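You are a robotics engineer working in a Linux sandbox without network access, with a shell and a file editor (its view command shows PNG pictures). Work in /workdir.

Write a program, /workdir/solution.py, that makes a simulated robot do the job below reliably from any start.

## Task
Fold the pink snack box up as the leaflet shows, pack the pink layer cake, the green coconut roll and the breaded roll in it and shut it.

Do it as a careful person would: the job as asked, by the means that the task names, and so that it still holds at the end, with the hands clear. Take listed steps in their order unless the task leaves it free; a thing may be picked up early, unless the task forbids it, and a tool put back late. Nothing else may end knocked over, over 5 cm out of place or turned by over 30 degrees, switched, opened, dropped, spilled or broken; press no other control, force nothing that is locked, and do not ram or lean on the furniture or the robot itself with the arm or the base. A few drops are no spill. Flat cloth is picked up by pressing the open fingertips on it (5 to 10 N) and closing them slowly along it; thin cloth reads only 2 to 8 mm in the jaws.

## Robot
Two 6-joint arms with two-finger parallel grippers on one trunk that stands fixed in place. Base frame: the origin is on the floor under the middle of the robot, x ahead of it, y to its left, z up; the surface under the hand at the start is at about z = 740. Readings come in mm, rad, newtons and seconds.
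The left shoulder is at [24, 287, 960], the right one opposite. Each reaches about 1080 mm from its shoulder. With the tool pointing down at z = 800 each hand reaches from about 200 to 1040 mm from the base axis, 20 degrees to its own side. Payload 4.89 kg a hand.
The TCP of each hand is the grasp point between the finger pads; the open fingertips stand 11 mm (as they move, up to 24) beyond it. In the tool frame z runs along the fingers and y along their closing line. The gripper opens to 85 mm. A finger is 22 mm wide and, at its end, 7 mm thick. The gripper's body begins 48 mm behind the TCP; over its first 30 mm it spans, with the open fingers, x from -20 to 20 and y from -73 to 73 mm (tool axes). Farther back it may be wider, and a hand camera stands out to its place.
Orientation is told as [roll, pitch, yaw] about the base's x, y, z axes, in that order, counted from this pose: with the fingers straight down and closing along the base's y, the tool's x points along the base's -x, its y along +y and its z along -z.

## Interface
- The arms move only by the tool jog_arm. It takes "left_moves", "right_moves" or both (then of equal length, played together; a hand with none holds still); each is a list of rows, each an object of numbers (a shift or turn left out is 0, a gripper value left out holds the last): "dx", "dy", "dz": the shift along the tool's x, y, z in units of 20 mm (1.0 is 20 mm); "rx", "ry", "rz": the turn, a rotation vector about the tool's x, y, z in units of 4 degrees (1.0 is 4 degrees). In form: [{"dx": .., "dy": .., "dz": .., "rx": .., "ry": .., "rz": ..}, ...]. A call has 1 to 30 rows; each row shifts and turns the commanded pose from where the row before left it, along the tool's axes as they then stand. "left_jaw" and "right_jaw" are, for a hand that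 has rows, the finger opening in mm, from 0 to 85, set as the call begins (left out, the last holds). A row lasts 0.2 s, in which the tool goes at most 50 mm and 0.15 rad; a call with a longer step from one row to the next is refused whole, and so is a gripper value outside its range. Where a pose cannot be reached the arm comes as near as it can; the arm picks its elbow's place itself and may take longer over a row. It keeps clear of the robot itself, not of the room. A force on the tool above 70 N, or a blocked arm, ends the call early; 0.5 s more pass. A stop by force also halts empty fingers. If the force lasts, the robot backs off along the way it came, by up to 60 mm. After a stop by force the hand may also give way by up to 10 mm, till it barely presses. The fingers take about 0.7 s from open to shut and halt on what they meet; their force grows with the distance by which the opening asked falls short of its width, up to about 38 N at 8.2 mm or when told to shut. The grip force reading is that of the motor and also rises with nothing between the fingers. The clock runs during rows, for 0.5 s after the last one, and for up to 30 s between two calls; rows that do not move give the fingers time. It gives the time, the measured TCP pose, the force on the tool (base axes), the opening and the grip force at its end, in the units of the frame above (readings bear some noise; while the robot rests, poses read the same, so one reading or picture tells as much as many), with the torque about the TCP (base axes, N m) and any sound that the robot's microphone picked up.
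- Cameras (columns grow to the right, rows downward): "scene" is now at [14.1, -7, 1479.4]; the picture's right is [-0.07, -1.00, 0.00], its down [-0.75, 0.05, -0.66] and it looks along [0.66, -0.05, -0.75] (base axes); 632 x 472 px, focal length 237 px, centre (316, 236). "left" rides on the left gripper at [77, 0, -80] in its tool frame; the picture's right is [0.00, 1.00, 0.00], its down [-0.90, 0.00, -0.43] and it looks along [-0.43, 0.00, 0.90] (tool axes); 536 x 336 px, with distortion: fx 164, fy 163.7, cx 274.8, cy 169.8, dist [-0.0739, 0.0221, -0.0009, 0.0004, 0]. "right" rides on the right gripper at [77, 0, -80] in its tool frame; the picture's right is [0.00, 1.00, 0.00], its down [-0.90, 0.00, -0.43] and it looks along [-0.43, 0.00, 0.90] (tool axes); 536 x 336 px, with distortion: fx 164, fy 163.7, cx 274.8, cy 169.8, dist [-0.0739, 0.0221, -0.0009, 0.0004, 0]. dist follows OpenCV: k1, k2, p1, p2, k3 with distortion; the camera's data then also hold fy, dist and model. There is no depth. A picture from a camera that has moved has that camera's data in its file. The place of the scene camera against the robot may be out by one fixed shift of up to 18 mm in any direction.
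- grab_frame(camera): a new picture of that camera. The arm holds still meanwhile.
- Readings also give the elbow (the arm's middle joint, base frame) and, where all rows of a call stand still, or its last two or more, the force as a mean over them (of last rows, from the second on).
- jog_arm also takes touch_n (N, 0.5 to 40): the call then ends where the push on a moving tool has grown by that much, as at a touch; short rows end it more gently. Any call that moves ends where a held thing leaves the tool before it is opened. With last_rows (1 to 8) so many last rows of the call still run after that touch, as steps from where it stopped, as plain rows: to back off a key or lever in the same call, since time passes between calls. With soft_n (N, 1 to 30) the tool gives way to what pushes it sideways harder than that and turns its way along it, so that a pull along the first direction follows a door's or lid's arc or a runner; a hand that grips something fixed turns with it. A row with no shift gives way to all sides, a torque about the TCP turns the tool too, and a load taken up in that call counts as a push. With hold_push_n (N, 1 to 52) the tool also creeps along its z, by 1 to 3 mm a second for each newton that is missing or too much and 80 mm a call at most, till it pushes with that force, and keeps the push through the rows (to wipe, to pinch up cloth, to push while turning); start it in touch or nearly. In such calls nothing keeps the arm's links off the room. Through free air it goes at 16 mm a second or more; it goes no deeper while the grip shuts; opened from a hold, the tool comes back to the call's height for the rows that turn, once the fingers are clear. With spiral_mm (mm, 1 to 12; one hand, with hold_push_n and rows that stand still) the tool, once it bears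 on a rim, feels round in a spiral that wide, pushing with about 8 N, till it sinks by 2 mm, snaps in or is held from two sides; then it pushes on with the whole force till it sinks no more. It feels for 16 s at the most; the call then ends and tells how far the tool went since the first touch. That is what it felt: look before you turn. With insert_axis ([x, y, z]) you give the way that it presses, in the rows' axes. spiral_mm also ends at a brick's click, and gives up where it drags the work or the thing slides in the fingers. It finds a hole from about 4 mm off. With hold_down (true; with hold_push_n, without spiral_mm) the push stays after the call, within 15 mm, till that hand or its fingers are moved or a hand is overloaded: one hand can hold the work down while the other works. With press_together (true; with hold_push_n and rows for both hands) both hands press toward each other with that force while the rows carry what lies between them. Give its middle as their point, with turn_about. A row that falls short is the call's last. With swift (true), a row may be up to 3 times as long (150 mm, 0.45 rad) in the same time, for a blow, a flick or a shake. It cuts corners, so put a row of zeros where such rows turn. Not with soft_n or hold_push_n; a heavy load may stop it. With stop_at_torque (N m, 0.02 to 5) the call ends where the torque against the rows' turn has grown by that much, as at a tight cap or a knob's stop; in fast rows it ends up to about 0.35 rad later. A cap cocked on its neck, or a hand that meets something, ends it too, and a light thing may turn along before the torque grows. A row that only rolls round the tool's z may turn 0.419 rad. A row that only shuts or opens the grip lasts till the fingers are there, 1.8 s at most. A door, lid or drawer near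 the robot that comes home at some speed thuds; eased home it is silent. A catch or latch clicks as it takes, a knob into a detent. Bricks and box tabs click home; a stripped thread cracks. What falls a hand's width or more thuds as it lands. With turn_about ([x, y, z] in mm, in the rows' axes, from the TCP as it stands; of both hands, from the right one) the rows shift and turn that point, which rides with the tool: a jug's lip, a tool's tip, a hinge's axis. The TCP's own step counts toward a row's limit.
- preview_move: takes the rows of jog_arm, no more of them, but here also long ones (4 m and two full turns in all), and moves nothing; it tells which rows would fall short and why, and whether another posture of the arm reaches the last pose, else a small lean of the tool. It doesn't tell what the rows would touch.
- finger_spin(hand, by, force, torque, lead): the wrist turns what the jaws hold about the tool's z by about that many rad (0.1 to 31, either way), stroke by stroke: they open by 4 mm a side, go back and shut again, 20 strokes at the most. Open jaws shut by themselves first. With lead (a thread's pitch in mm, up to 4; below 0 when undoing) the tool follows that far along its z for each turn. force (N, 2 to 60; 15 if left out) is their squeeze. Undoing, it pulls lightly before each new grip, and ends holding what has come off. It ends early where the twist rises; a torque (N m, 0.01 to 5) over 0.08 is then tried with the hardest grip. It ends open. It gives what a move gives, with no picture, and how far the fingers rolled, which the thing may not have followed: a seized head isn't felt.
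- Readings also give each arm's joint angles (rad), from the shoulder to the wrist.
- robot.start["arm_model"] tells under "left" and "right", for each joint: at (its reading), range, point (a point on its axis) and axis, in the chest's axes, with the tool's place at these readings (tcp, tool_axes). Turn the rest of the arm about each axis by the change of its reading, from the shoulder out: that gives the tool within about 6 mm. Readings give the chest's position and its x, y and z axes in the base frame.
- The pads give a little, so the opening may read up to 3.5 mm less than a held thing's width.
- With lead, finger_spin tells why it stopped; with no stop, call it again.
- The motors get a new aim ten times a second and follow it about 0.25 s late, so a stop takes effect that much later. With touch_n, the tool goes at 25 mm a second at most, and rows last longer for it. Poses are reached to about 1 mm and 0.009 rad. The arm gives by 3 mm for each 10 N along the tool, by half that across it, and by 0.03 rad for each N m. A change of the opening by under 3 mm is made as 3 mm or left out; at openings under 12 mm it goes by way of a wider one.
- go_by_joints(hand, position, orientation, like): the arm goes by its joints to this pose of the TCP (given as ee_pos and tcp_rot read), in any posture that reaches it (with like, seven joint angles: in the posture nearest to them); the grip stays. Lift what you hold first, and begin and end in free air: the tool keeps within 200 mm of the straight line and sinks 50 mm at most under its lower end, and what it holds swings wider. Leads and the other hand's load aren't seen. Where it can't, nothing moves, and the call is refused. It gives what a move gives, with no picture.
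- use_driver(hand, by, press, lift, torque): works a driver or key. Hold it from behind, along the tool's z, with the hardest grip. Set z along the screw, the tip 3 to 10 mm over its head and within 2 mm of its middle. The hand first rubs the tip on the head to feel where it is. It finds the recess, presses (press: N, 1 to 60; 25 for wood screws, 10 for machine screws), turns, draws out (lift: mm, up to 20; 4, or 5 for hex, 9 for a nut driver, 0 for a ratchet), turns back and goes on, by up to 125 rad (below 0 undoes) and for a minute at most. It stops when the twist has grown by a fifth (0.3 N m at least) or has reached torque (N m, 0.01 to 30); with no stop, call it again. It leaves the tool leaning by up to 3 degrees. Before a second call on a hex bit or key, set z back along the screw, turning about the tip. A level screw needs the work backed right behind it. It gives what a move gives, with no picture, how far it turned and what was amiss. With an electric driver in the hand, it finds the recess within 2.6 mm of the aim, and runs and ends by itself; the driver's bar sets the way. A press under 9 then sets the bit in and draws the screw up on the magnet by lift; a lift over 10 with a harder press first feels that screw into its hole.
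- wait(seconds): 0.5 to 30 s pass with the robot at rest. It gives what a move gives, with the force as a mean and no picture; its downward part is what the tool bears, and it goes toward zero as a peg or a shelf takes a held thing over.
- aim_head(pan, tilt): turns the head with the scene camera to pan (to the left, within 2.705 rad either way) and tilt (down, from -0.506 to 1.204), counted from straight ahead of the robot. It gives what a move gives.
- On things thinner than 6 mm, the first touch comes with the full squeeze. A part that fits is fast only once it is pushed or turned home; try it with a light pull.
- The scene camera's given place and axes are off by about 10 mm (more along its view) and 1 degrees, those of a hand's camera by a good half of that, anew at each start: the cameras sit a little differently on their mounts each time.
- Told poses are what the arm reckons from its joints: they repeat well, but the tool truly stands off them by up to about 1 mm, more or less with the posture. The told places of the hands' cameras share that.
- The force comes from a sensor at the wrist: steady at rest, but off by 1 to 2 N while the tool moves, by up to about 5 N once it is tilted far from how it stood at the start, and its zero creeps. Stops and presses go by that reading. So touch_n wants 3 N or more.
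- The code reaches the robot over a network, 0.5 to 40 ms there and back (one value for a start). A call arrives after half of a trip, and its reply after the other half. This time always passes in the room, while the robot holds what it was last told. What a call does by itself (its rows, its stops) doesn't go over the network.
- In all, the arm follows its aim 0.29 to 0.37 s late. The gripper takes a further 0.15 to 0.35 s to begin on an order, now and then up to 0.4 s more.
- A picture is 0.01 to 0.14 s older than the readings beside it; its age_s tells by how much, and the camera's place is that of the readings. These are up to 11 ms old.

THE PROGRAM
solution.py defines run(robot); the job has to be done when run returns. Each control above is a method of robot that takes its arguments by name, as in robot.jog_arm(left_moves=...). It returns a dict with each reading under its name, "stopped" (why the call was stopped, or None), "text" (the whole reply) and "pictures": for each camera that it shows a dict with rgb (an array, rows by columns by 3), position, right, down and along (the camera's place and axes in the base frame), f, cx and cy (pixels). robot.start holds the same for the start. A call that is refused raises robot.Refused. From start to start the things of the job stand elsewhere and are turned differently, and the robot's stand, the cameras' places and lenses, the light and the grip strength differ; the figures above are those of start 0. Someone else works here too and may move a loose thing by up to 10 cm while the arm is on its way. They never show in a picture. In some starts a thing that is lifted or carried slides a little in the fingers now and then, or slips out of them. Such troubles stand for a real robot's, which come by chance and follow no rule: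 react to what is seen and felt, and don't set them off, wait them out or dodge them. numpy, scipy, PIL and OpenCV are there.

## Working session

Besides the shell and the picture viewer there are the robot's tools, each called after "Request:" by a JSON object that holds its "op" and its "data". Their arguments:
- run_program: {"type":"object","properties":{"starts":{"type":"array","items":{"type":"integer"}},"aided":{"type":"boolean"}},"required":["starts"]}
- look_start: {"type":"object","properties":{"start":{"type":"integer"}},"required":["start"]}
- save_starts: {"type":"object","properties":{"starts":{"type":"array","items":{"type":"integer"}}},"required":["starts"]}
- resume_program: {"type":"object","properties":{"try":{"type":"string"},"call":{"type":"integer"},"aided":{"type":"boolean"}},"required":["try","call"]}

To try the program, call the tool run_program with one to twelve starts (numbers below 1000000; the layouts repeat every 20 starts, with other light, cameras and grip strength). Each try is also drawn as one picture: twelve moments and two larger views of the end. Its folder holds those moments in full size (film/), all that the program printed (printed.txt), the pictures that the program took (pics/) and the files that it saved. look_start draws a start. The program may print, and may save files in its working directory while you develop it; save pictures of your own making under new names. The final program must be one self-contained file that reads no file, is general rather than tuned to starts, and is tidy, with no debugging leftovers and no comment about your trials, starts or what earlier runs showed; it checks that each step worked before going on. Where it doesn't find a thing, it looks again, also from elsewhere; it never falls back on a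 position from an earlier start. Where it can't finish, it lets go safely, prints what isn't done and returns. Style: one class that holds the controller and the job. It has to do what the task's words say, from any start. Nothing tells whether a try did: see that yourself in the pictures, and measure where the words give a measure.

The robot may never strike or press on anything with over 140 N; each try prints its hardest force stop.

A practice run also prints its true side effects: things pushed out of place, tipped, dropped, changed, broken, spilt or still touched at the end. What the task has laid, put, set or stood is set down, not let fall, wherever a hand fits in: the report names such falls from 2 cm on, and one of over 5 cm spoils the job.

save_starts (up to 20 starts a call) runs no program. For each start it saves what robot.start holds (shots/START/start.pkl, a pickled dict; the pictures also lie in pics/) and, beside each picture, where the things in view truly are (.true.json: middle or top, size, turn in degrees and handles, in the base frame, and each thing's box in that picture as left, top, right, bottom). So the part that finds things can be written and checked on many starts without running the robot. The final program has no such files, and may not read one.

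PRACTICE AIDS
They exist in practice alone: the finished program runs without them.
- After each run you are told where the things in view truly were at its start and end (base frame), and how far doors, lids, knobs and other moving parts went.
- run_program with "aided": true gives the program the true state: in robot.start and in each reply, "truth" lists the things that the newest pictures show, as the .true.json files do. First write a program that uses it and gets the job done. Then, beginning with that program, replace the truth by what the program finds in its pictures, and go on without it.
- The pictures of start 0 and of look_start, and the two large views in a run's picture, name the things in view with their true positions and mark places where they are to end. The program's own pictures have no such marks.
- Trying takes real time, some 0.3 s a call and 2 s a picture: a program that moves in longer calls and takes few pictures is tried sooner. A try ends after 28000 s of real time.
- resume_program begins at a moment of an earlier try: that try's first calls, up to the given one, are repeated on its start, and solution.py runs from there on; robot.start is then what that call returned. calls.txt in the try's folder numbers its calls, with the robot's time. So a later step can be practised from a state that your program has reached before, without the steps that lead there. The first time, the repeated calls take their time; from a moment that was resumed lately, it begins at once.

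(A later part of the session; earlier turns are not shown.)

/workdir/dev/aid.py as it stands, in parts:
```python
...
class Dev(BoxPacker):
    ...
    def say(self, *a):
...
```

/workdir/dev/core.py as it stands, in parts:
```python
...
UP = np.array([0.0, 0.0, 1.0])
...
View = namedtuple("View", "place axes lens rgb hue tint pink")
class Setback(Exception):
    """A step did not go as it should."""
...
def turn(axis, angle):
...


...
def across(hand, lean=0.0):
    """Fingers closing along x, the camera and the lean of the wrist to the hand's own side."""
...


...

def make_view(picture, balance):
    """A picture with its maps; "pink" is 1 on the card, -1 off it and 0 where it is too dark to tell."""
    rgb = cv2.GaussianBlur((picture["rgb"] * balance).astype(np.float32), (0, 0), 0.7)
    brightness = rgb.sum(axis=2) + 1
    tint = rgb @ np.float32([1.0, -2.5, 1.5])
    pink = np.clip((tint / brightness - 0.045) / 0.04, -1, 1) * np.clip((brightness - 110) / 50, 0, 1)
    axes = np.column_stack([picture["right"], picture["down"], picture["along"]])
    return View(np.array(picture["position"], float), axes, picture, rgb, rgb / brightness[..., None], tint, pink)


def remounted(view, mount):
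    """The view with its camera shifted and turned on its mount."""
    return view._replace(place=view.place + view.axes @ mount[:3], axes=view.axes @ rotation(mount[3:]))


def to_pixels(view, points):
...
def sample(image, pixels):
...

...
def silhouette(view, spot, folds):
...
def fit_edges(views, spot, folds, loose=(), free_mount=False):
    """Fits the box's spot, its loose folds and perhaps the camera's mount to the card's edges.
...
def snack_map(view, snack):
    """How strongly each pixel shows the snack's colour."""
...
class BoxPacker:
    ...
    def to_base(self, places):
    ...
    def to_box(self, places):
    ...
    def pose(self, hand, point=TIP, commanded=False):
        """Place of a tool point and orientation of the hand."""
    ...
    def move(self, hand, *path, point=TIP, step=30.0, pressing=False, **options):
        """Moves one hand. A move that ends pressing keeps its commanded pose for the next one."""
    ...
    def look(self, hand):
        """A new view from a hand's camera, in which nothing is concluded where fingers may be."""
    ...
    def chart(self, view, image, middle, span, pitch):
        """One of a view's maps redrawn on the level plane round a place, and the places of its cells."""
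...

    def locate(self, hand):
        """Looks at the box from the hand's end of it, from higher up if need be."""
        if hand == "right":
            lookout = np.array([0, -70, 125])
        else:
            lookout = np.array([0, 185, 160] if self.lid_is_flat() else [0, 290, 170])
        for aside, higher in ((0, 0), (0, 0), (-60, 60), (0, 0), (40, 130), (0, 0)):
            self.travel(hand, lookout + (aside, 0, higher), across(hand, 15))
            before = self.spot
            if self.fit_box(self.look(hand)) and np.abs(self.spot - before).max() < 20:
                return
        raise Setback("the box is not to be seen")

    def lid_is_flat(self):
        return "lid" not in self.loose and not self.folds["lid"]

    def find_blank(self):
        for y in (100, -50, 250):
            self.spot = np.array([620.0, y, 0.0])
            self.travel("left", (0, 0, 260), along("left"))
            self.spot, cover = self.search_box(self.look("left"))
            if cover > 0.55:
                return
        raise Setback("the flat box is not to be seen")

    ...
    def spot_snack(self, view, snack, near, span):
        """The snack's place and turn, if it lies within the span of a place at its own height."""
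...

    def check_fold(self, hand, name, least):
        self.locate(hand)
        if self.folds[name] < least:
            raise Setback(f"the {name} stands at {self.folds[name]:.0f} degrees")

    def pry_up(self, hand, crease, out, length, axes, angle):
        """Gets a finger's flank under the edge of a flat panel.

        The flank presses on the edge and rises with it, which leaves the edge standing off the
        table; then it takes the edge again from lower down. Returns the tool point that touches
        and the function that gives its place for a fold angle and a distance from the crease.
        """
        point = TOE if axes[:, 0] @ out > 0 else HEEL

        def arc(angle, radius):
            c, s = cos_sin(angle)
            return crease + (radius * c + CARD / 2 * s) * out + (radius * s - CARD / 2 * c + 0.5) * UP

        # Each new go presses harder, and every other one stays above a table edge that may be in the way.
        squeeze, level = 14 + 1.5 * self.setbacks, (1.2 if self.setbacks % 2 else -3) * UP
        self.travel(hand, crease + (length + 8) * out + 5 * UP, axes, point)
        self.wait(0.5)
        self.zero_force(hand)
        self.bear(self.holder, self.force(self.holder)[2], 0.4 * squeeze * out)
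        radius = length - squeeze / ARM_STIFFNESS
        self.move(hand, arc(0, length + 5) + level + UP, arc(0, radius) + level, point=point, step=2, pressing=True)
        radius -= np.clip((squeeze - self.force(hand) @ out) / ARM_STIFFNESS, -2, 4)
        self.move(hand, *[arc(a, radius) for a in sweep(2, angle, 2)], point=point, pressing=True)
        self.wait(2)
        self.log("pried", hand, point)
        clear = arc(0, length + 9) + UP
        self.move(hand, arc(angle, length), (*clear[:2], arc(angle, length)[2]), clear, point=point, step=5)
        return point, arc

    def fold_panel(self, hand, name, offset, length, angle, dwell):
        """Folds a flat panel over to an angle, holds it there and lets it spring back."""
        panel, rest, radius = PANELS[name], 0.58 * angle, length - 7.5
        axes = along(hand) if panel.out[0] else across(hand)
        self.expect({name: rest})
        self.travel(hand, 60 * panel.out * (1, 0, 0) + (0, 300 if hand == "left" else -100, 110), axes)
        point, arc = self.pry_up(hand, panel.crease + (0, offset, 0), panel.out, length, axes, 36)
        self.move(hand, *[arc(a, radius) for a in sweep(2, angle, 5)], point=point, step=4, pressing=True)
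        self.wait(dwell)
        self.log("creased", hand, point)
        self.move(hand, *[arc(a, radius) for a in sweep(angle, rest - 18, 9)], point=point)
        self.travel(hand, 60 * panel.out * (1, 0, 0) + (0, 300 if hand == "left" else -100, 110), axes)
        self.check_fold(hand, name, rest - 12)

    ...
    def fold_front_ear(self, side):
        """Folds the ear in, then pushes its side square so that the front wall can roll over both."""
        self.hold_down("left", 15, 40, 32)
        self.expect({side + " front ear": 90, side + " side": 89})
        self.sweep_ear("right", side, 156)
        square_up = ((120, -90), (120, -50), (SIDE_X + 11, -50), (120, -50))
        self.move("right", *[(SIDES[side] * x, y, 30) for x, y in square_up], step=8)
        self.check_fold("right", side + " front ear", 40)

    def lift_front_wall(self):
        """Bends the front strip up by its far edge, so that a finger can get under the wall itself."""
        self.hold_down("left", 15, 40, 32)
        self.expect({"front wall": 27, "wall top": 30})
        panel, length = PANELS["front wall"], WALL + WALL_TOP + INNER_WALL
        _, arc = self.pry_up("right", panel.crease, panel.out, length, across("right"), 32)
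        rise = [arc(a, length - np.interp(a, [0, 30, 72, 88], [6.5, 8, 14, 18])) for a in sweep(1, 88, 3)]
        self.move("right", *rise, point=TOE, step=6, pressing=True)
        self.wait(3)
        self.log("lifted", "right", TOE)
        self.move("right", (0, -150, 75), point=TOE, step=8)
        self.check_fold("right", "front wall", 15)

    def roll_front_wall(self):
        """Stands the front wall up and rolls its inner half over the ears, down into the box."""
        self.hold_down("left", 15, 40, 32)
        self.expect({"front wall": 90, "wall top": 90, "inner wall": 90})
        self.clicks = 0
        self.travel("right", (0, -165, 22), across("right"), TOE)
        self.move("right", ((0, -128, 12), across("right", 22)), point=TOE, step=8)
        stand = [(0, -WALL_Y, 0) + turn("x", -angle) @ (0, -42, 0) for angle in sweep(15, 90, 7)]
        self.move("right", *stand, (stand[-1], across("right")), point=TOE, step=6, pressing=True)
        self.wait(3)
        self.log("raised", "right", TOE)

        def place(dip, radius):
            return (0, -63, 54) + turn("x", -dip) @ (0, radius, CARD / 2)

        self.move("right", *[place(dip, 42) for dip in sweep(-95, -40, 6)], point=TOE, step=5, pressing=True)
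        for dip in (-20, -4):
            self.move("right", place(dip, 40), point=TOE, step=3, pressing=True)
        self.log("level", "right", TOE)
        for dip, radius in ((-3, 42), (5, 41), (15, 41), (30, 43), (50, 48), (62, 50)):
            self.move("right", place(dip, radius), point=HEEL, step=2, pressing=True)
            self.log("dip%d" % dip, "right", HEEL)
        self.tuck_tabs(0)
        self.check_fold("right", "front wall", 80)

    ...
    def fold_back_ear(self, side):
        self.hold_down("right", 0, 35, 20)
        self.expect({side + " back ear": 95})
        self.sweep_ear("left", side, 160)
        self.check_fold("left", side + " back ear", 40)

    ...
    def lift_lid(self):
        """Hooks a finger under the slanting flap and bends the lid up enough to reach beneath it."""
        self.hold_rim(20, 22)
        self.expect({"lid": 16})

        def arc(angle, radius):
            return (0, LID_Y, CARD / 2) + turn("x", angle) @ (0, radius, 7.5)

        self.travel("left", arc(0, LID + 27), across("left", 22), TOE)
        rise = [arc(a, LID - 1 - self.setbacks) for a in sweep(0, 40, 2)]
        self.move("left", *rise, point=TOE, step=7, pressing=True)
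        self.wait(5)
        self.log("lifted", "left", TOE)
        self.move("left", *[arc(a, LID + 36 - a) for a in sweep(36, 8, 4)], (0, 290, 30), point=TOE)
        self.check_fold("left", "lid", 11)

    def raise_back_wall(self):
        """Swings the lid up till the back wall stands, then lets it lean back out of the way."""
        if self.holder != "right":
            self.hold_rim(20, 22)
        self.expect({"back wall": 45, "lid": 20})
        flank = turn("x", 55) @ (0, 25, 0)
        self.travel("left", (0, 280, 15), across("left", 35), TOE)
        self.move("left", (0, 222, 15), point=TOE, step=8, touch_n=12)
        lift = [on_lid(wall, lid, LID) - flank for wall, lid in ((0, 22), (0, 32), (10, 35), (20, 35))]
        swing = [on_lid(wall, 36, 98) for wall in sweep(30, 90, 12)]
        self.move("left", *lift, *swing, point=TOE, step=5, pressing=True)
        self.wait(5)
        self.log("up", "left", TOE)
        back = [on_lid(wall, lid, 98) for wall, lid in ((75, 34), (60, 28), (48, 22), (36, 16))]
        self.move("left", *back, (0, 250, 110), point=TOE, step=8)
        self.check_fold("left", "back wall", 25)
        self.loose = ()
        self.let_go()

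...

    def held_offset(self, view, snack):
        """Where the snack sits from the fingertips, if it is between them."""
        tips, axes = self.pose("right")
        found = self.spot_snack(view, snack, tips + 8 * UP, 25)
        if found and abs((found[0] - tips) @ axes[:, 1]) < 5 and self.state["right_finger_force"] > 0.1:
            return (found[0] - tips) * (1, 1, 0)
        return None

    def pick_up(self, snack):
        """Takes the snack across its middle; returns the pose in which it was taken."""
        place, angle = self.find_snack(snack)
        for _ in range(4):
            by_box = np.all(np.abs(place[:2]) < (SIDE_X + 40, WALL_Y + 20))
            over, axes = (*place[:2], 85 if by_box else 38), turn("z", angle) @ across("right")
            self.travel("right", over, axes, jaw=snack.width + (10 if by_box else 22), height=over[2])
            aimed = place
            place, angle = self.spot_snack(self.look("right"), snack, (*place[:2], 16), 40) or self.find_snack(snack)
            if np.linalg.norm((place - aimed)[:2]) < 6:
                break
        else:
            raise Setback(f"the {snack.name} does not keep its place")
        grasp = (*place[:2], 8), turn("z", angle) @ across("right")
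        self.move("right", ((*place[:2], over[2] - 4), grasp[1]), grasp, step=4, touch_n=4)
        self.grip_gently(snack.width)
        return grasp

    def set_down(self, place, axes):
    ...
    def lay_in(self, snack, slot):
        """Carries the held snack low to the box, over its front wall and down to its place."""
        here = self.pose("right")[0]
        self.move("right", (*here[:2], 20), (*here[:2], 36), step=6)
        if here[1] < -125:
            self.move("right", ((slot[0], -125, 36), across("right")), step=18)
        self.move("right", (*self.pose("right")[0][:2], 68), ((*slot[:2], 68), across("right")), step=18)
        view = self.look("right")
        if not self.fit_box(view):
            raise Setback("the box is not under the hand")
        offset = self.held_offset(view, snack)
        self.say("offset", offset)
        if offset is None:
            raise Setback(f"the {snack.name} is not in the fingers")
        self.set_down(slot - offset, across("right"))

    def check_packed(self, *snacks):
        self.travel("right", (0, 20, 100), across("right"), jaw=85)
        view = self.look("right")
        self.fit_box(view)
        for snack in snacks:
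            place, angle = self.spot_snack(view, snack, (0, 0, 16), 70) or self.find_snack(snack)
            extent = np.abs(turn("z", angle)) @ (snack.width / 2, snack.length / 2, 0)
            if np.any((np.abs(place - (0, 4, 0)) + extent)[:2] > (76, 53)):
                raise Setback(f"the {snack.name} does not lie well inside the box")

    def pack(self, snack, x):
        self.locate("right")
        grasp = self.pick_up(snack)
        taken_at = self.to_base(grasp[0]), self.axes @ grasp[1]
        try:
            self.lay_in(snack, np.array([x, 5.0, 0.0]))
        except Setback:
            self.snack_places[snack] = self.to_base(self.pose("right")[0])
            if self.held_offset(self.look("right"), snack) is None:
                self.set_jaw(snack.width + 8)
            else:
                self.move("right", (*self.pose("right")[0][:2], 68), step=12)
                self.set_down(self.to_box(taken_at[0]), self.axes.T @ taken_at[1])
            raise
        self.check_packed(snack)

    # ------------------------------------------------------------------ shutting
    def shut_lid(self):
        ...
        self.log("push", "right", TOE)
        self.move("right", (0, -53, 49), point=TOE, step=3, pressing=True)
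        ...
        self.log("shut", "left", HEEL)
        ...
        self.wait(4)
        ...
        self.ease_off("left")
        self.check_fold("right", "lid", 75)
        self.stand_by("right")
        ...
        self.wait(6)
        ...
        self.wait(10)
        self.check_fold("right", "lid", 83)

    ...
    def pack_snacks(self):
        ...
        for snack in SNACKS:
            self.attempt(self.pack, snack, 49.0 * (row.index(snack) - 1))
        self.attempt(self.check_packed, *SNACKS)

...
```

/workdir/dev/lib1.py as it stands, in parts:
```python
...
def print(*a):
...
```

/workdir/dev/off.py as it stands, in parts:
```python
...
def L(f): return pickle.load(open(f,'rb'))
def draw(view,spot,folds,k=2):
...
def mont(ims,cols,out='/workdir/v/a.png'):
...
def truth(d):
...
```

Request:
{"op": "run_program", "data": {"starts": [0,7], "aided": true}}

```text
start 0: the program ran to its end; ended at 915 s after 478 calls; force stops 0; side effects: none; picture: runs/057_start0/film.png
truly, at the start (base frame, mm): pink snack box middle [639.0, 79.0, 741.0], turned 4.0 degrees; pink layer cake middle [565.0, -247.0, 754.0], turned -90.0 degrees; pink snack box inside top [639.0, 81.0, 743.0], turned 4.0 degrees; green coconut roll middle [640.0, -241.0, 755.0], turned -86.0 degrees; breaded roll middle [715.0, -236.0, 755.0], turned -82.0 degrees; pink snack box back wall middle [632.0, 171.0, 741.0], turned to -0.0 degrees (shut 90.0, open 0.0); pink snack box left side middle [528.0, 71.0, 741.0], turned to -0.0 degrees (shut 90.0, open 0.0); pink snack box left back ear middle [521.0, 162.0, 741.0], turned to 0.0 degrees (shut 90.0, open 0.0); pink snack box right side middle [751.0, 87.0, 741.0], turned to -0.0 degrees (shut 90.0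, open 0.0); pink snack box right back ear middle [744.0, 178.0, 741.0], turned to 0.0 degrees (shut 90.0, open 0.0); pink snack box lid middle [626.0, 257.0, 741.0], turned to -0.0 degrees (shut 90.0, open 0.0); pink snack box front wall middle [646.0, -12.0, 741.0], turned to -0.0 degrees (shut 90.0, open 0.0); pink snack box wall top middle [648.0, -41.0, 741.0], turned to -0.0 degrees (shut 90.0, open 0.0); pink snack box left lid wing middle [525.0, 252.0, 741.0], turned to 0.0 degrees (shut 90.0, open 0.0); pink snack box right lid wing middle [726.0, 267.0, 741.0], turned to 0.0 degrees (shut 90.0, open 0.0); pink snack box left front ear middle [535.0, -21.0, 741.0], turned to -0.0 degrees (shut 90.0, open 0.0)
truly, at the end (base frame, mm): pink snack box middle [596.0, 35.0, 741.0], turned 0.0 degrees; pink layer cake middle [545.0, 36.0, 753.0], turned -90.0 degrees; pink snack box inside top [596.0, 37.0, 743.0], turned 0.0 degrees; green coconut roll middle [640.0, -242.0, 755.0], turned -85.0 degrees; breaded roll middle [715.0, -236.0, 755.0], turned -82.0 degrees; pink snack box wall top middle [596.0, -29.0, 791.0], turned to 93.2 degrees (shut 90.0, open 0.0); pink snack box lid flap middle [595.0, 176.0, 904.0], turned to 62.1 degrees (shut 90.0, open 0.0); pink snack box front wall middle [596.0, -32.0, 767.0], turned to 89.5 degrees (shut 90.0, open 0.0); steel cake dish middle [640.0, -241.0, 744.0], turned -86.0 degrees; pink snack box lid middle [595.0, 164.0, 831.0], turned to 23.9 degrees (shut 90.0, open 0.0); pink snack box right lid wing middle [675.0, 148.0, 842.0], turned to 96.1 degrees (shut 90.0, open 0.0); pink snack box left lid wing middle [515.0, 148.0, 842.0], turned to 94.4 degrees (shut 90.0, open 0.0); pink snack box left side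 middle [509.0, 34.0, 767.0], turned to 90.0 degrees (shut 90.0, open 0.0); pink snack box right side middle [682.0, 35.0, 767.0], turned to 90.1 degrees (shut 90.0, open 0.0); pink snack box left back ear middle [537.0, 95.0, 766.0], turned to 95.3 degrees (shut 90.0, open 0.0); pink snack box back wall middle [595.0, 120.0, 758.0], turned to 42.0 degrees (shut 90.0, open 0.0)
truly, parts that move: pink snack box back wall turns from 90 (shut) to 0 (open) degrees: -0 at the start, -0.5 to 83.1 on the way, 42 at the end; pink snack box left side turns from 90 (shut) to 0 (open) degrees: -0 at the start, -0 to 149.3 on the way, 90 at the end; pink snack box left back ear turns from 90 (shut) to 0 (open) degrees: 0 at the start, -39.1 to 162.6 on the way, 95.3 at the end; pink snack box right side turns from 90 (shut) to 0 (open) degrees: -0 at the start, -0 to 146.7 on the way, 90.1 at the end; pink snack box right back ear turns from 90 (shut) to 0 (open) degrees: 0 at the start, -27.9 to 164.2 on the way, 96.2 at the end; pink snack box lid turns from 90 (shut) to 0 (open) degrees: -0 at the start, -0 to 44.6 on the way, 23.9 at the end; pink snack box front wall turns from 90 (shut) to 0 (open) degrees: -0 at the start, -0 to 90.6 on the way, 89.5 at the end; pink snack box wall top turns from 90 (shut) to 0 (open) degrees: -0 at the start, -1.5 to 98.1 on the way, 93.2 at the end
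Not done: packing it, shutting it (the box is not under the hand).

start 7: the program ran to its end; ended at 924 s after 488 calls; force stops 0; side effects: none; picture: runs/057_start7/film.png
truly, at the start (base frame, mm): pink snack box middle [654.0, -95.0, 741.0], turned 0.0 degrees; pink layer cake middle [757.0, -322.0, 754.0], turned 90.0 degrees; pink snack box inside top [654.0, -93.0, 743.0], turned 0.0 degrees; green coconut roll middle [682.0, -327.0, 755.0], turned 94.0 degrees; breaded roll middle [607.0, -332.0, 755.0], turned 98.0 degrees; pink snack box left lid wing middle [553.0, 86.0, 741.0], turned to 0.0 degrees (shut 90.0, open 0.0); pink snack box left back ear middle [542.0, -4.0, 741.0], turned to 0.0 degrees (shut 90.0, open 0.0); pink snack box lid middle [654.0, 83.0, 741.0], turned to -0.0 degrees (shut 90.0, open 0.0); pink snack box back wall middle [654.0, -3.0, 741.0], turned to -0.0 degrees (shut 90.0, open 0.0); pink snack box left side middle [542.0, -95.0, 741.0], turned to -0.0 degrees (shut 90.0, open 0.0); pink snack box lid flap middle [654.0, 165.0, 741.0], turned to 0.0 degrees (shut 90.0, open 0.0); pink snack box left front ear middle [542.0, -188.0, 741.0], turned to -0.0 degrees (shut 90.0, open 0.0); steel cake dish middle [682.0, -327.0, 744.0], turned 94.0 degrees; pink snack box right lid wing middle [754.0, 86.0, 741.0], turned to 0.0 degrees (shut 90.0, open 0.0); pink snack box inner wall middle [654.0, -243.0, 741.0], turned to -0.0 degrees (shut 90.0, open 0.0); pink snack box right back ear middle [765.0, -4.0, 741.0], turned to 0.0 degrees (shut 90.0, open 0.0)
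truly, at the end (base frame, mm): pink snack box middle [600.0, -54.0, 741.0], turned 0.0 degrees; pink layer cake middle [647.0, -53.0, 753.0], turned 90.0 degrees; pink snack box inside top [600.0, -52.0, 743.0], turned 0.0 degrees; green coconut roll middle [685.0, -328.0, 755.0], turned 89.0 degrees; breaded roll middle [607.0, -332.0, 755.0], turned 98.0 degrees; pink snack box wall top middle [600.0, -117.0, 791.0], turned to 93.6 degrees (shut 90.0, open 0.0); pink snack box lid flap middle [599.0, 87.0, 904.0], turned to 61.8 degrees (shut 90.0, open 0.0); pink snack box front wall middle [600.0, -121.0, 767.0], turned to 89.5 degrees (shut 90.0, open 0.0); pink snack box inner wall middle [600.0, -114.0, 766.0], turned to 85.5 degrees (shut 90.0, open 0.0); pink snack box lid middle [599.0, 74.0, 832.0], turned to 22.3 degrees (shut 90.0, open 0.0); steel cake dish middle [682.0, -327.0, 744.0], turned 94.0 degrees; pink snack box right lid wing middle [680.0, 59.0, 842.0], turned to 94.3 degrees (shut 90.0, open 0.0); pink snack box left lid wing middle [519.0, 58.0, 842.0], turned to 94.0 degrees (shut 90.0, open 0.0); pink snack box right side middle [686.0, -53.0, 767.0], turned to 90.0 degrees (shut 90.0, open 0.0); pink snack box left side middle [513.0, -54.0, 767.0], turned to 89.9 degrees (shut 90.0, open 0.0); pink snack box back wall middle [599.0, 31.0, 759.0], turned to 43.4 degrees (shut 90.0, open 0.0)
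truly, parts that move: pink snack box left lid wing turns from 90 (shut) to 0 (open) degrees: 0 at the start, 0 to 159.5 on the way, 94 at the end; pink snack box left back ear turns from 90 (shut) to 0 (open) degrees: 0 at the start, -43 to 163.1 on the way, 95.4 at the end; pink snack box lid turns from 90 (shut) to 0 (open) degrees: -0 at the start, -0 to 43 on the way, 22.3 at the end; pink snack box back wall turns from 90 (shut) to 0 (open) degrees: -0 at the start, -0.5 to 86.5 on the way, 43.4 at the end; pink snack box left side turns from 90 (shut) to 0 (open) degrees: -0 at the start, -0.1 to 150.3 on the way, 89.9 at the end; pink snack box lid flap turns from 90 (shut) to 0 (open) degrees: 0 at the start, 0 to 112.1 on the way, 61.8 at the end; pink snack box left front ear turns from 90 (shut) to 0 (open) degrees: -0 at the start, -43.1 to 154.4 on the way, 89.6 at the end; pink snack box right lid wing turns from 90 (shut) to 0 (open) degrees: 0 at the start, 0 to 159.8 on the way, 94.3 at the end
Not done: packing it, shutting it (the box is not under the hand).
```

```bash
cd /workdir; dev/pr 2 | sed -n '/== lift_front/,$p' | head -130
```

```text
254 == lift_front_wall call 118
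270 . pried 1,-154.8,52.8 L 0,6,32 R -1,-6,1 FW=18 WT=14 IW=13 FS=87 FFE=90
286 . lifted 0.3,-71.4,86.9 L -0,6,33 R -1,-1,2 FW=53 WT=57
291 fit 22 r err -0.3,2.4,0.4 FW 27/27 WT 28/30
291 == roll_front_wall call 134
305 . raised -0,-68.9,40.9 L 1,3,31 R -1,-9,-2 FW=91 WT=30 IW=1 FFE=93 NFE=93 (597,35,0)
313 . level -0.2,-22,59.3 L 0,4,31 R 1,1,2 WT=73 IW=10 NFE=90
316 . dip-3 -0.6,-20,58.2 L -0,4,31 R 0,-1,1 WT=76 IW=8
318 . dip5 -0.3,-20.7,52.5 L -0,4,31 R -0,1,2 WT=83
319 . dip15 -0.9,-21.3,45.4 L 0,3,31 R -1,-0,2 WT=92 FS=89
321 . dip30 -0.5,-23.4,35.8 L 0,3,31 R 0,0,4 WT=98 IW=16
324 . dip50 -0.1,-29.6,19.9 L 0,3,31 R 0,2,3 IW=38 FFE=91
326 . dip62 -0.5,-36.2,11.9 L -0,3,31 R 1,2,3 IW=51
328 . in -0.6,-42.5,8.7 L -1,-7,40 R -0,8,1 IW=60 FFE=90
330 . in -0.6,-47.6,9.3 L -1,-8,40 R 1,16,-0 FW=89 WT=87 IW=77
332 . in -1,-54.7,9.9 L -1,-8,40 R 2,13,-5 WT=72 IW=101
333 . in -1.4,-60.2,16.0 L -1,-8,40 R 0,12,-1 IW=109
335 TEXT ['heard: click, click']
335 . in -1,-60.3,13.3 L 0,-8,39 R -6,12,17 WT=85 IW=95
352 . seated 0.1,-61.8,52.1 L -0,1,30 R 1,-0,41 FW=90 WT=93 IW=86
357 fit 23 r err 0.7,1.2,0.5 FW 85/90 WT 90/93 IW 90/86
357 == lock_front_wall call 171
357 == fold_back_ear near call 171
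369 fit 24 r err 0,1.3,0.4
380 fit 25 l err 0.7,0,0.4
397 . ear -60.2,35.1,12.2 L -1,0,0 R 0,0,20 NBE=163
403 fit 26 l err 1.1,-0.3,0.5 NBE 95/95
403 == fold_back_ear far call 194
419 . ear 60.6,34.6,12.3 L -2,1,1 R 0,0,20 FBE=164 NBE=95
425 fit 27 l err 1.1,-0.1,0.5 FBE 95/96
425 == fold_wing near call 202
435 fit 28 r err 0.2,1.2,0.4 FBE 95/96
448 fit 29 l err 0.7,-0.1,0.4 FBE 95/96
469 . pried -116.7,200.7,19.0 L -13,-1,4 R 7,1,29 FBE=96 NWG=34
488 . creased -50,199.2,15.0 L -2,1,3 R 6,0,30 NWG=160
498 fit 30 l err 0.3,-0,0.4 NWG 95/94
498 == fold_wing far call 236
518 . pried 118.1,200.8,23.3 L 13,1,4 R -6,-1,34 FWG=33 NWG=94
537 . creased 49.5,200.5,13.6 L 1,0,1 R -5,-1,34 FWG=163
547 fit 31 l err 0.5,-0.1,0.3 FWG 96/96
547 == fold_flap call 255
565 . pried 0.5,275.5,22.9 L 0,13,4 R -1,-6,32 FLA=32 FWG=96
576 . creased 0.4,228.2,33.2 L 0,3,-0 R -1,-5,32 FLA=113
584 fit 32 l err 0.3,0.9,0.3 FLA 64/62
584 == lift_lid call 273
595 fit 33 r err -0.1,1.4,0.3 FLA 64/62
606 fit 34 l err 1,0.3,0.5 FLA 63/62
621 . lifted 0.5,206.2,86.8 L 1,5,2 R 0,-1,22 LID=39 FLA=95 (597,34,0)
626 fit 35 l err 0.7,2.4,0.3 LID 19
626 == raise_back_wall call 297
652 . up 0.4,10.6,132.3 L 1,2,0 R 1,-0,22 BW=83 LID=44 FLA=62 (598,35,0)
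663 fit 36 l FAILED err -0.3,2.4,0.3 BW 45/42 LID 20
665 fit 37 l FAILED err -0.3,2.4,0.3 BW 45/42 LID 20
668 fit 38 l err -0.1,2.4,0.4 BW 44/42 LID 22
675 == pack pink layer cake -49.0 call 317
676 fit 39 r err 0.4,1.1,0.1
679 snack 40 pink -33,-282,2 true -33,-283,14,-0 c0.89
681 snack 41 pink -33,-280,2 true -33,-283,14,-0 c0.86
690 grip 31 31.1 [0.7, 0.7, 1.1, 0.9]
697 fit 42 r err 0.3,-0.3,0.2
697 snack 42 pink -47,6,-1 true -49,2,74,-0 c0.58
697 offset [1.5 0. 0. ]
702 TEXT ["stopped in row 12 (right hand): the force on the tool changed by as much as was asked; the commanded pose now lies on the row's line, as far along a
702 . down -50.5,5,10.7 L 0,-1,-0 R -0,0,0 BW=42 (597,35,0)
708 fit 43 r err -0.5,-0.2,0.3
708 snack 43 pink -52,4,-1 true -51,1,13,-0 c0.75
708 == pack green coconut roll 0.0 call 340
710 fit 44 r err -0.3,1.2,0.2
713 snack 45 green 45,-278,2 true 44,-277,15,4 c0.44
715 snack 46 green 43,-276,5 true 44,-277,15,4 c0.48
723 grip 29 29.1 [0.1, 0.4, 0.3, 0.8]
731 fit 47 r FAILED err -0.3,1.2,0.2
731 snack 48 green 2,3,-1 true 0,3,72,-0 c0.42
740 . down 43.6,-276.6,9.0 L -0,-0,0 R -1,1,2 LID=24 (596,35,0)
743 SETBACK pack the box is not under the hand
748 fit 49 r err -0.4,-1.7,0.2
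750 snack 50 green none true 44,-275,15,5 c0.00
753 snack 51 green 44,-275,5 true 44,-275,15,5 c0.46
756 snack 52 green 43,-274,5 true 44,-275,15,5 c0.48
764 grip 29 28.8 [0.8, 1.5, 0.6, 1.4]
771 fit 53 r FAILED err -0.4,-1.7,0.2
771 snack 54 green -0,5,-1 true -1,4,76,-0 c0.43
780 . down 42.7,-274.9,8.7 L -0,-1,-0 R -0,1,-0 
783 SETBACK pack the box is not under the hand
789 fit 55 r err -0.5,0.8,0.3
791 snack 56 green none true 42,-279,15,5 c0.00
795 snack 57 green 44,-278,2 true 42,-279,15,5 c0.46
797 snack 58 green 42,-277,5 true 42,-279,15,5 c0.42
805 grip 29 28.8 [0.7, 1.2, 1.1, 0.8]
812 fit 59 r FAILED err -0.5,0.8,0.3
812 snack 60 green 1,3,-1 true -0,2,75,-0 c0.42
822 . down 42.9,-277,8.1 L 1,0,0 R -0,0,0 
825 SETBACK pack the box is not under the hand
830 fit 61 r err -0.3,1.1,0.2
832 snack 62 green none true 43,-279,15,5 c0.00
835 snack 63 green 44,-280,5 true 43,-279,15,5 c0.45
838 snack 64 green 44,-277,5 true 43,-279,15,5 c0.43
851 grip 29 29.1 [0.6, 0.7, 0.7, 1.5]
858 fit 65 r FAILED err -0.3,1.1,0.2
858 snack 66 green 2,4,-1 true 0,3,74,-0 c0.40
867 . down 43.8,-276.1,8.4 L 1,0,-0 R -0,0,1 
871 SETBACK pack the box is not under the hand
876 fit 67 r err -0.6,1.1,0.2
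877 snack 68 green none true 43,-278,15,5 c0.00
881 snack 69 green 45,-278,2 true 43,-278,15,5 c0.47
883 snack 70 green 44,-277,5 true 43,-278,15,5 c0.47
891 grip 29 29.1 [0.5, 0.4, 1.1, 1.1]
898 fit 71 r FAILED err -0.6,1.1,0.2
898 snack 72 green 2,3,-1 true -0,3,75,-0 c0.44
908 . down 44.1,-277.1,8.7 L 0,0,-1 R -0,-1,2 
911 SETBACK pack the box is not under the hand
```

```bash
cd /workdir; cat >> dev/off.py <<'E'
def shot(run,i):
    d=L(f'/workdir/runs/{run}/s{i:03d}.pkl'); d['pic']['rgb']=cv2.imdecode(d['pic']['png'],1)
    class R:
        start=d['state']
        def grab_frame(camera): return {'pictures':{camera:d['pic']}}
    b=BoxPacker(R)
    for k in ('mounts','balance','spot','folds','loose'): setattr(b,k,d[k])
    return d,b,b.look(d['cam'])
def pinkim(v,k=2): return cv2.resize(np.dstack([(v.pink*127+128).astype(np.uint8)]*3),None,fx=k,fy=k)
E
cat > /tmp/a.py <<'E'
import sys; sys.path.insert(0,'/workdir/dev')
from off import *
ims=[]
for i in (47,50,36,24):
    d,b,v=shot('057_start0',i); s,f,_,n=fit_edges([v],b.spot,b.folds,b.loose); ins=v.pink[silhouette(v,s,f)>0]
    print(i,n,ins.sum()/abs(ins).sum(),s-truth(d)[0],b.pose('right')[0])
    ims.append(draw(v,s,f)[:,100:-100])
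mont(ims,2)
E
python3 /tmp/a.py
```

```text
47 138 0.6874195 [-0.6 -0.4  0.3] [ 0.1  4.8 67.3]
50 103 0.9954256 [-0.6  0.3  0.5] [  1.6  20.1 125. ]
36 107 0.7615021 [0.1 0.4 0.1] [ -0.9 -70.4  51.6]
24 117 0.97386867 [0.  1.3 0.4] [  0.2 -71.  125.7]
```

View /workdir/v/a.png

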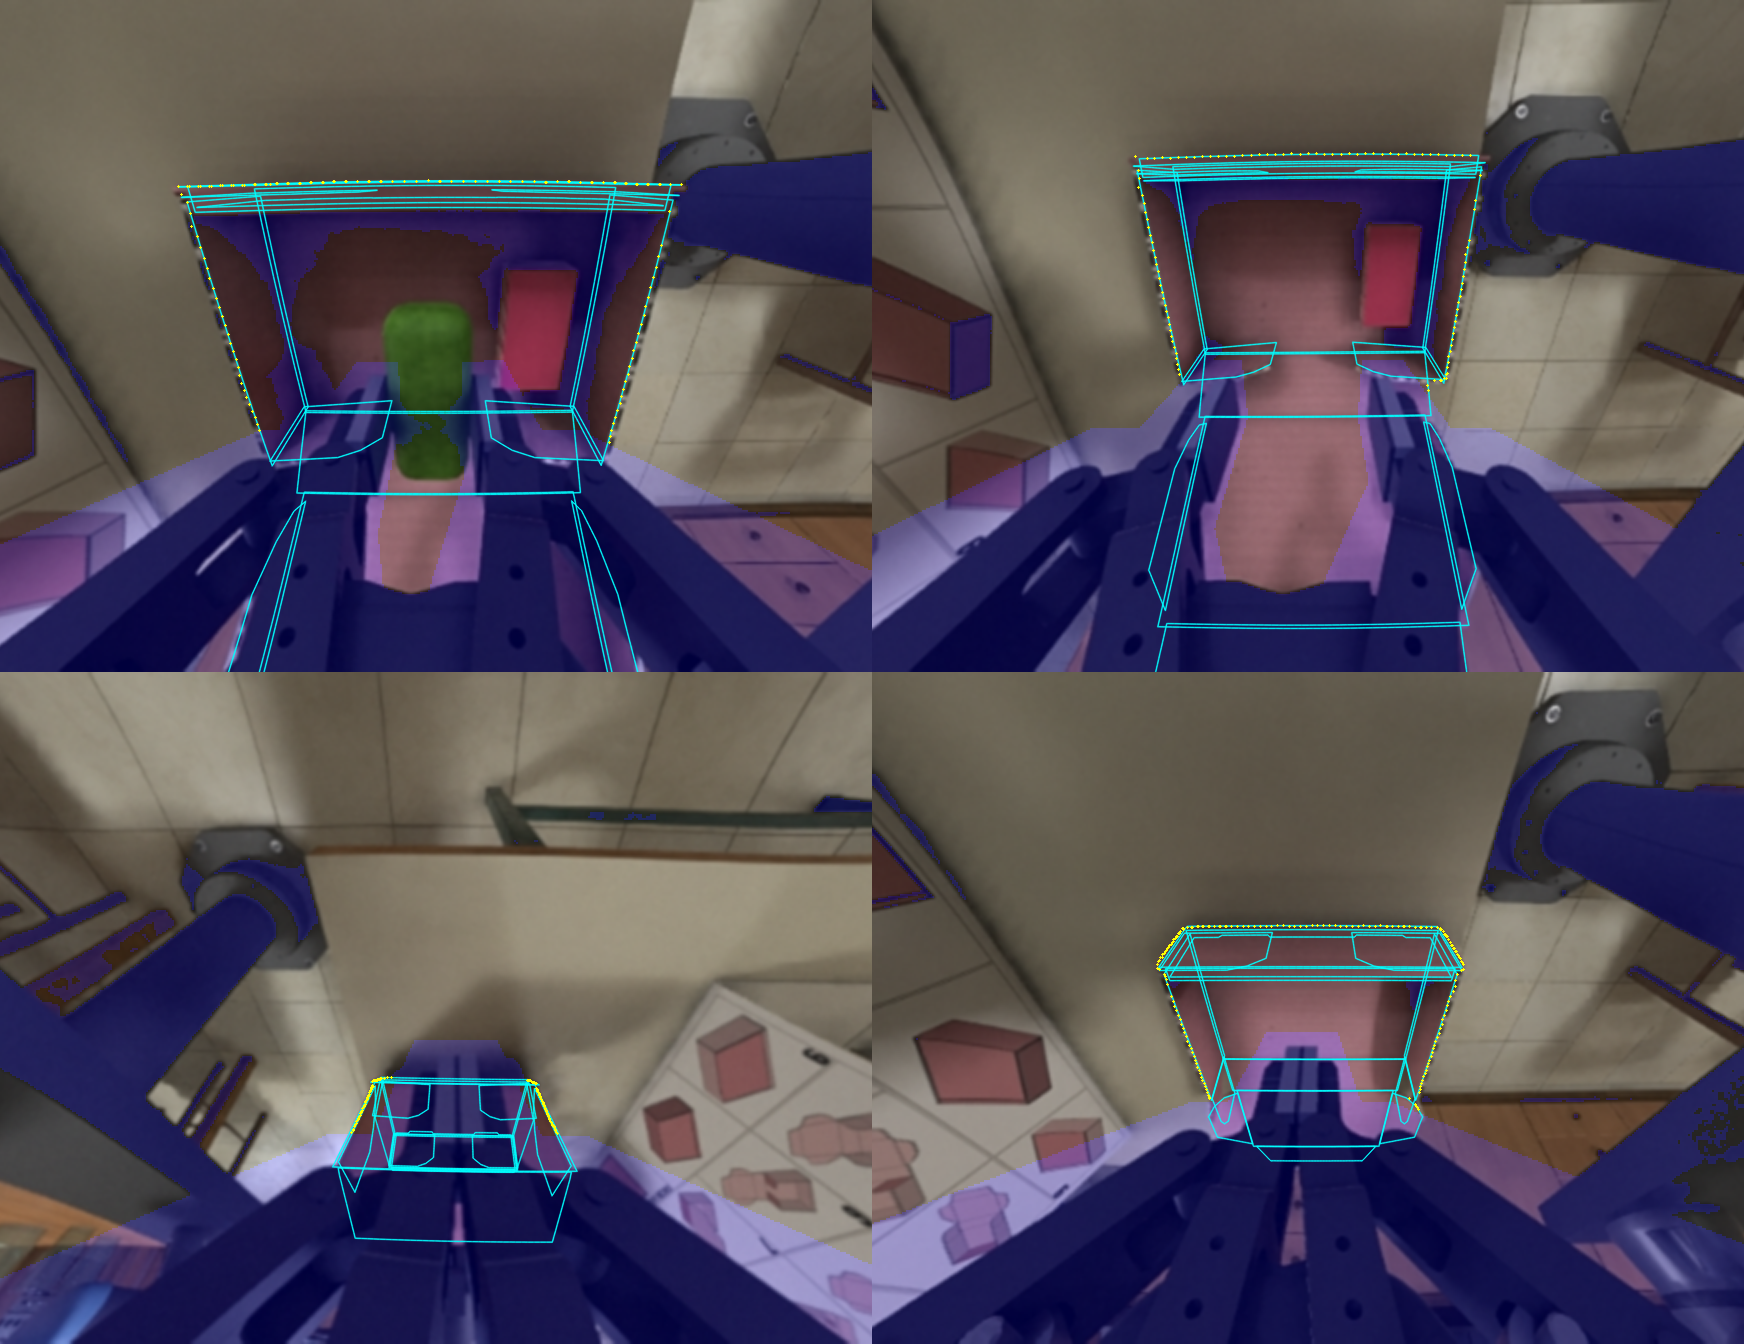

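```bash
cd /workdir; cat > /tmp/a.py <<'E'
import sys; sys.path.insert(0,'/workdir/dev')
from off import *
ims=[]
for run,i in (('057_start0',42),('057_start7',45)):
    d,b,v=shot(run,i); tcp,ax=b.pose('right',np.zeros(3)); print(b.state['right_gripper_width'])
    Y,Z=np.meshgrid(np.arange(-70,70,.2),np.arange(-60,40,.2))
    P=b.to_base(tcp+np.dstack([Y*0+11,Y,Z])@ax.T)
    im=np.clip(255*(sample(v.rgb,to_pixels(v,P))/255)**.5,0,255).astype(np.uint8)
    im[::50]=(0,255,255); im[:,::50]=(0,255,255); ims.append(im)
mont(ims,2)
E
python3 /tmp/a.py; awk '$2>696 && $2<708' runs/057_start0/all.txt | sed 's/  */ /g' | cut -d' ' -f1,2,14-;  dev/pr 1 | sed -n '/== lift_front/,$p' | grep -v " \. \(dip\|in\)" | head -62
```

```text
31.1
29.2
332 696.6 -0.6] r [-49. 4.5 67.8] e[-0. -0.5 -0.2] f[-0.5 0.3 0. ] 31.1 0.7
334 698.1 -0.5] r [-50.1 5. 67.8] e[ 0.4 -0. 0. ] f[-0.4 0.5 0. ] 31.1 1.2
335 701.6 -0.5] r [-50.5 5. 10.7] e[-0. -0. 2.7] f[-0.2 0.4 0.3] 31.1 1.3
336 702.9 -0.5] r [-50.5 5. 10.8] e[0. 0. 0.] f[-0.5 0.5 0.4] 38.1 0.0
337 704.6 -0.6] r [-50.6 5.5 69.6] e[-0.1 0.5 -0.4] f[-0.3 0.1 -0.2] 38.1 0.0
338 705.7 -0.5] r [-50.7 6.1 99.9] e[-0.1 0.6 -0.1] f[-0.6 0.5 -0.2] 38.1 0.0
339 707.5 -0.6] r [ 0. 19.8 100.2] e[ 0. -0.2 0.2] f[-0.7 0.2 -0.2] 85.1 0.1
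252 == lift_front_wall call 120
268 . pried 0.7,-153.7,52.4 L -1,4,31 R 1,-5,0 FW=17 WT=15 IW=14 FFE=91
283 . lifted 0.2,-71.6,87.0 L -0,5,31 R -0,-2,1 FW=71 WT=30 IW=8
289 fit 22 r err 0.2,1.5,-0.4 FW 36/37 WT 16/16
289 == roll_front_wall call 135
304 . raised 0.7,-69.2,41.4 L -1,1,31 R -1,-6,-1 FW=90 WT=16 IW=1
312 . level 0.9,-22.4,60.1 L -1,2,31 R 1,0,3 WT=70 IW=12
335 TEXT ['heard: click, click']
351 . seated 0.1,-62.5,51.9 L 1,-0,30 R -1,-0,40 FW=90 WT=94 IW=86
355 fit 23 r err 0.5,0.4,-0.2 FW 85/89 WT 89/94 IW 101/86
355 == lock_front_wall call 173
355 == fold_back_ear near call 173
366 fit 24 r err -0.1,0.2,-0.4
377 fit 25 l err -0.2,-0.4,-0.5
393 . ear -60.1,34.6,12.6 L -2,2,-0 R 1,-1,19 NBE=163
399 fit 26 l err 0.4,-0.4,-0.4 NBE 95/95
399 == fold_back_ear far call 196
414 . ear 59.4,34.7,11.5 L -3,2,-0 R 1,-1,19 FBE=162 NBE=95
420 fit 27 l err -0.3,-0.3,-0.4 FBE 95/95
420 == fold_wing near call 204
431 fit 28 r err 0.4,-1.3,-0.3 FBE 95/95
445 fit 29 l err -0.3,-0.5,-0.5 FBE 95/95
464 . pried -116.4,200.3,21.1 L -11,2,3 R 4,-0,29 FBE=95 NWG=35
482 . creased -49.6,200.2,14.6 L 0,0,3 R 4,-1,30 NWG=160
494 fit 30 l err -0.2,-0.5,-0.5 NWG 94/94
494 == fold_wing far call 237
513 . pried 117.1,200.7,23.0 L 13,-0,4 R -5,0,34 FWG=34 NWG=94
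532 . creased 49.6,200,14.6 L 1,-1,3 R -4,0,33 FWG=160
542 fit 31 l err -0.2,-0.4,-0.5 FWG 94/94
542 == fold_flap call 256
559 . pried 1.3,275.4,22.4 L 1,14,4 R -1,-6,33 FLA=33 FWG=94
570 . creased 0.5,228.8,32.7 L 1,3,-0 R -2,-6,33 FLA=112
577 fit 32 l err -0.4,0.6,-0.5 FLA 63/62
577 == lift_lid call 274
588 fit 33 r err 0.2,-0.1,-0.4 FLA 63/62
597 fit 34 l err -0.2,-0.1,-0.4 FLA 63/62
612 . lifted 0.2,206.4,86.4 L 2,3,2 R 0,-2,21 LID=38 FLA=94 (597,-55,1)
617 fit 35 l err -0.3,2,-0.5 LID 18
617 == raise_back_wall call 296
642 . up -0.7,10.5,132.8 L 3,-0,-1 R -0,-0,22 BW=86 FLA=62 (597,-54,1)
653 fit 36 l err -1.2,-2.6,-1.2 BW 42/44 LID 19
659 == pack pink layer cake 49.0 call 311
661 fit 37 r err 0.5,0.1,-0.5
664 snack 38 pink 158,-269,-1 true 157,-269,14,-0 c1.15
666 snack 39 pink 156,-266,-1 true 157,-269,14,-0 c1.00
681 grip 31 31.2 [0.4, 0.8, 0.9, 0.6]
688 fit 40 r err -0.2,-1.2,-0.3
688 snack 40 pink 51,6,-1 true 50,3,74,-1 c0.60
688 offset [1.5 0. 0. ]
693 . down 47.4,4.7,8.7 L 2,-0,-0 R -1,0,2 BW=44
699 fit 41 r err -0.3,-0.3,0.4
699 snack 41 pink 48,3,-1 true 47,1,13,-0 c0.83
699 == pack green coconut roll 0.0 call 340
703 fit 42 r err 0.6,0.1,0.2
705 snack 43 green 81,-276,5 true 81,-273,15,4 c0.54
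708 snack 44 green 81,-273,2 true 81,-273,15,4 c0.49
716 grip 29 29.2 [0.7, 0.7, 1.2, 0.9]
723 fit 45 r FAILED err 0.6,0.1,0.2
723 snack 46 green 0,5,-1 true 0,4,75,-0 c0.50
732 . down 81.4,-272.4,9.0 L 1,-0,-0 R -0,0,1 LID=22 (600,-54,0)
735 SETBACK pack the box is not under the hand
741 fit 47 r err 0.2,-1.8,-0.1
```

View /workdir/v/a.png

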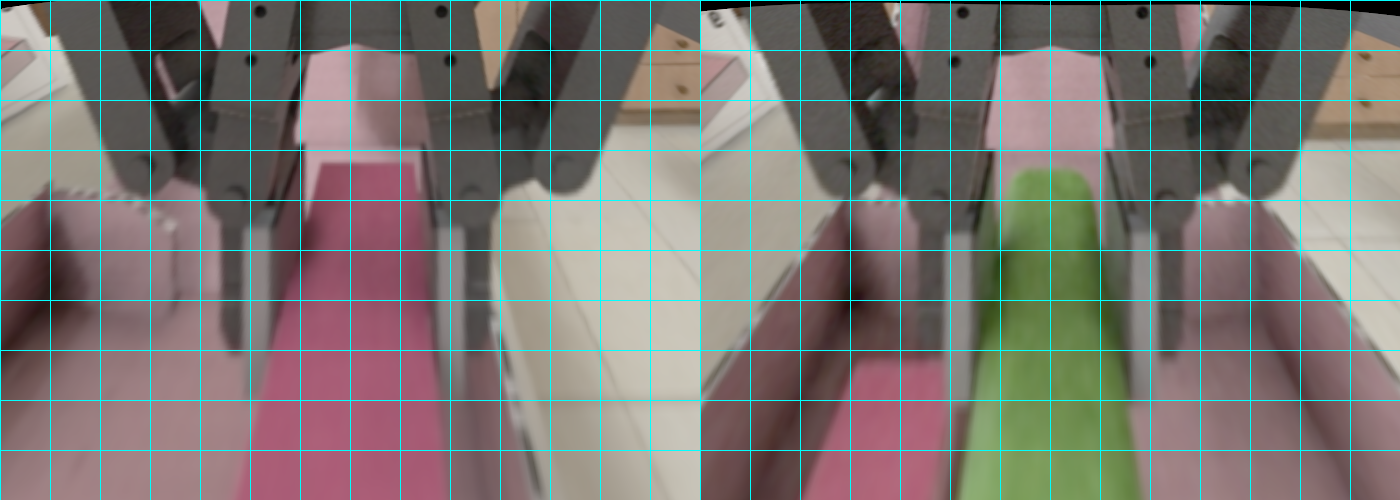

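```bash
cd /workdir; cat > dev/ed.py <<'E'
P='/workdir/dev/core.py'
s=open(P).read()
def rep(a,b,n=1):
    global s
    assert s.count(a)>=1 and (n==0 or s.count(a)==n),(s.count(a),a)
    s=s.replace(a,b); open(P,'w').write(s)
def between(a,b,new):
    global s
    i=s.index(a); j=s.index(b,i+1); s=s[:i]+new+s[j:]; open(P,'w').write(s)
E
cd dev; python3 - <<'E'
from ed import *
between('def make_view(','def remounted','''def make_view(picture, balance):
    """A picture with its maps; "pink" is 1 on the card, -1 off it and 0 in the dark and on the rolls."""
    rgb = cv2.GaussianBlur((picture["rgb"] * balance).astype(np.float32), (0, 0), 0.7)
    brightness = rgb.sum(axis=2) + 1
    hue, tint = rgb / brightness[..., None], rgb @ np.float32([1.0, -2.5, 1.5])
    telling = np.clip((brightness - 110) / 50, 0, 1) * np.clip((hue[..., 2] - 0.2) / 0.04, 0, 1)
    pink = np.clip((tint / brightness - 0.045) / 0.04, -1, 1) * telling
    axes = np.column_stack([picture["right"], picture["down"], picture["along"]])
    return View(np.array(picture["position"], float), axes, picture, rgb, hue, tint, pink)


''')
between('    def locate(self, hand):','        for aside, higher','''    def locate(self, hand):
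        """Looks at the box from the hand's end of it, from higher up if need be."""
        lookout = np.array([0, -70, 125])
        if hand == "left":
            lookout = np.array([0, 205, 235] if self.folds["back wall"] else [0, 185, 160])
''')
between('    def lid_is_flat','    def find_blank','')
between('    def check_fold','    def pry_up','''    def check_fold(self, hand, least, *names):
        """Checks that the folds add up to at least an angle. The box's spot stays unless it has clearly moved."""
        spot = self.spot
        self.locate(hand)
        if np.abs(self.spot - spot).max() < 4:
            self.spot = spot
        angle = sum(self.folds[name] for name in names)
        if angle < least:
            raise Setback(f"the {names[-1]} stands at {angle:.0f} degrees")

''')
rep('self.check_fold(hand, name, rest - 12)','self.check_fold(hand, rest - 12, name)')
rep('self.check_fold("right", side + " front ear", 40)','self.check_fold("right", 40, side + " front ear")')
rep('self.check_fold("right", "front wall", 15)','self.check_fold("right", 15, "front wall")')
rep('self.check_fold("right", "front wall", 80)','self.check_fold("right", 78, "front wall")')
rep('self.check_fold("left", side + " back ear", 40)','self.check_fold("left", 40, side + " back ear")')
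rep('self.check_fold("left", "lid", 11)','self.check_fold("left", 11, "lid")')
rep('self.check_fold("left", "back wall", 25)','self.check_fold("left", 45, "back wall", "lid")')
rep('self.check_fold("right", "lid", 75)','self.check_fold("right", 163, "back wall", "lid")')
rep('self.check_fold("right", "lid", 83)','self.check_fold("right", 172, "back wall", "lid")')
between('    def held_offset','    def pick_up','''    def holds(self, view, snack):
        between_pads, _ = self.chart(view, snack_map(view, snack), self.pose("right")[0] + 12 * UP, 9, 3)
        self.say("between pads %.2f" % np.median(between_pads))
        return np.median(between_pads) > 0.2

''')
between('        offset = self.held_offset(view, snack)','    def check_packed','''        if not self.holds(view, snack):
            raise Setback(f"the {snack.name} is not in the fingers")
        tips = self.pose("right")[0]
        seat, _ = self.spot_snack(view, snack, tips + 12 * UP, 20) or (tips, 0)
        # The lean keeps the outer finger's knuckle off the side wall.
        self.set_down(slot - (0, seat[1] - tips[1], 0), turn("y", -slot[0] / 8) @ across("right"))

''')
between('            self.snack_places[snack] = self.to_base(self.pose("right")[0])','            raise\n        self.check_packed','''            if self.holds(self.look("right"), snack):
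                self.move("right", (*self.pose("right")[0][:2], 68), step=12)
                self.set_down(self.to_box(taken_at[0]), self.axes.T @ taken_at[1])
            self.snack_places[snack] = taken_at[0]
''')
rep('49.0 * (row','48.0 * (row')
E
cd ..; dev/full
```

```text
(no output)
```

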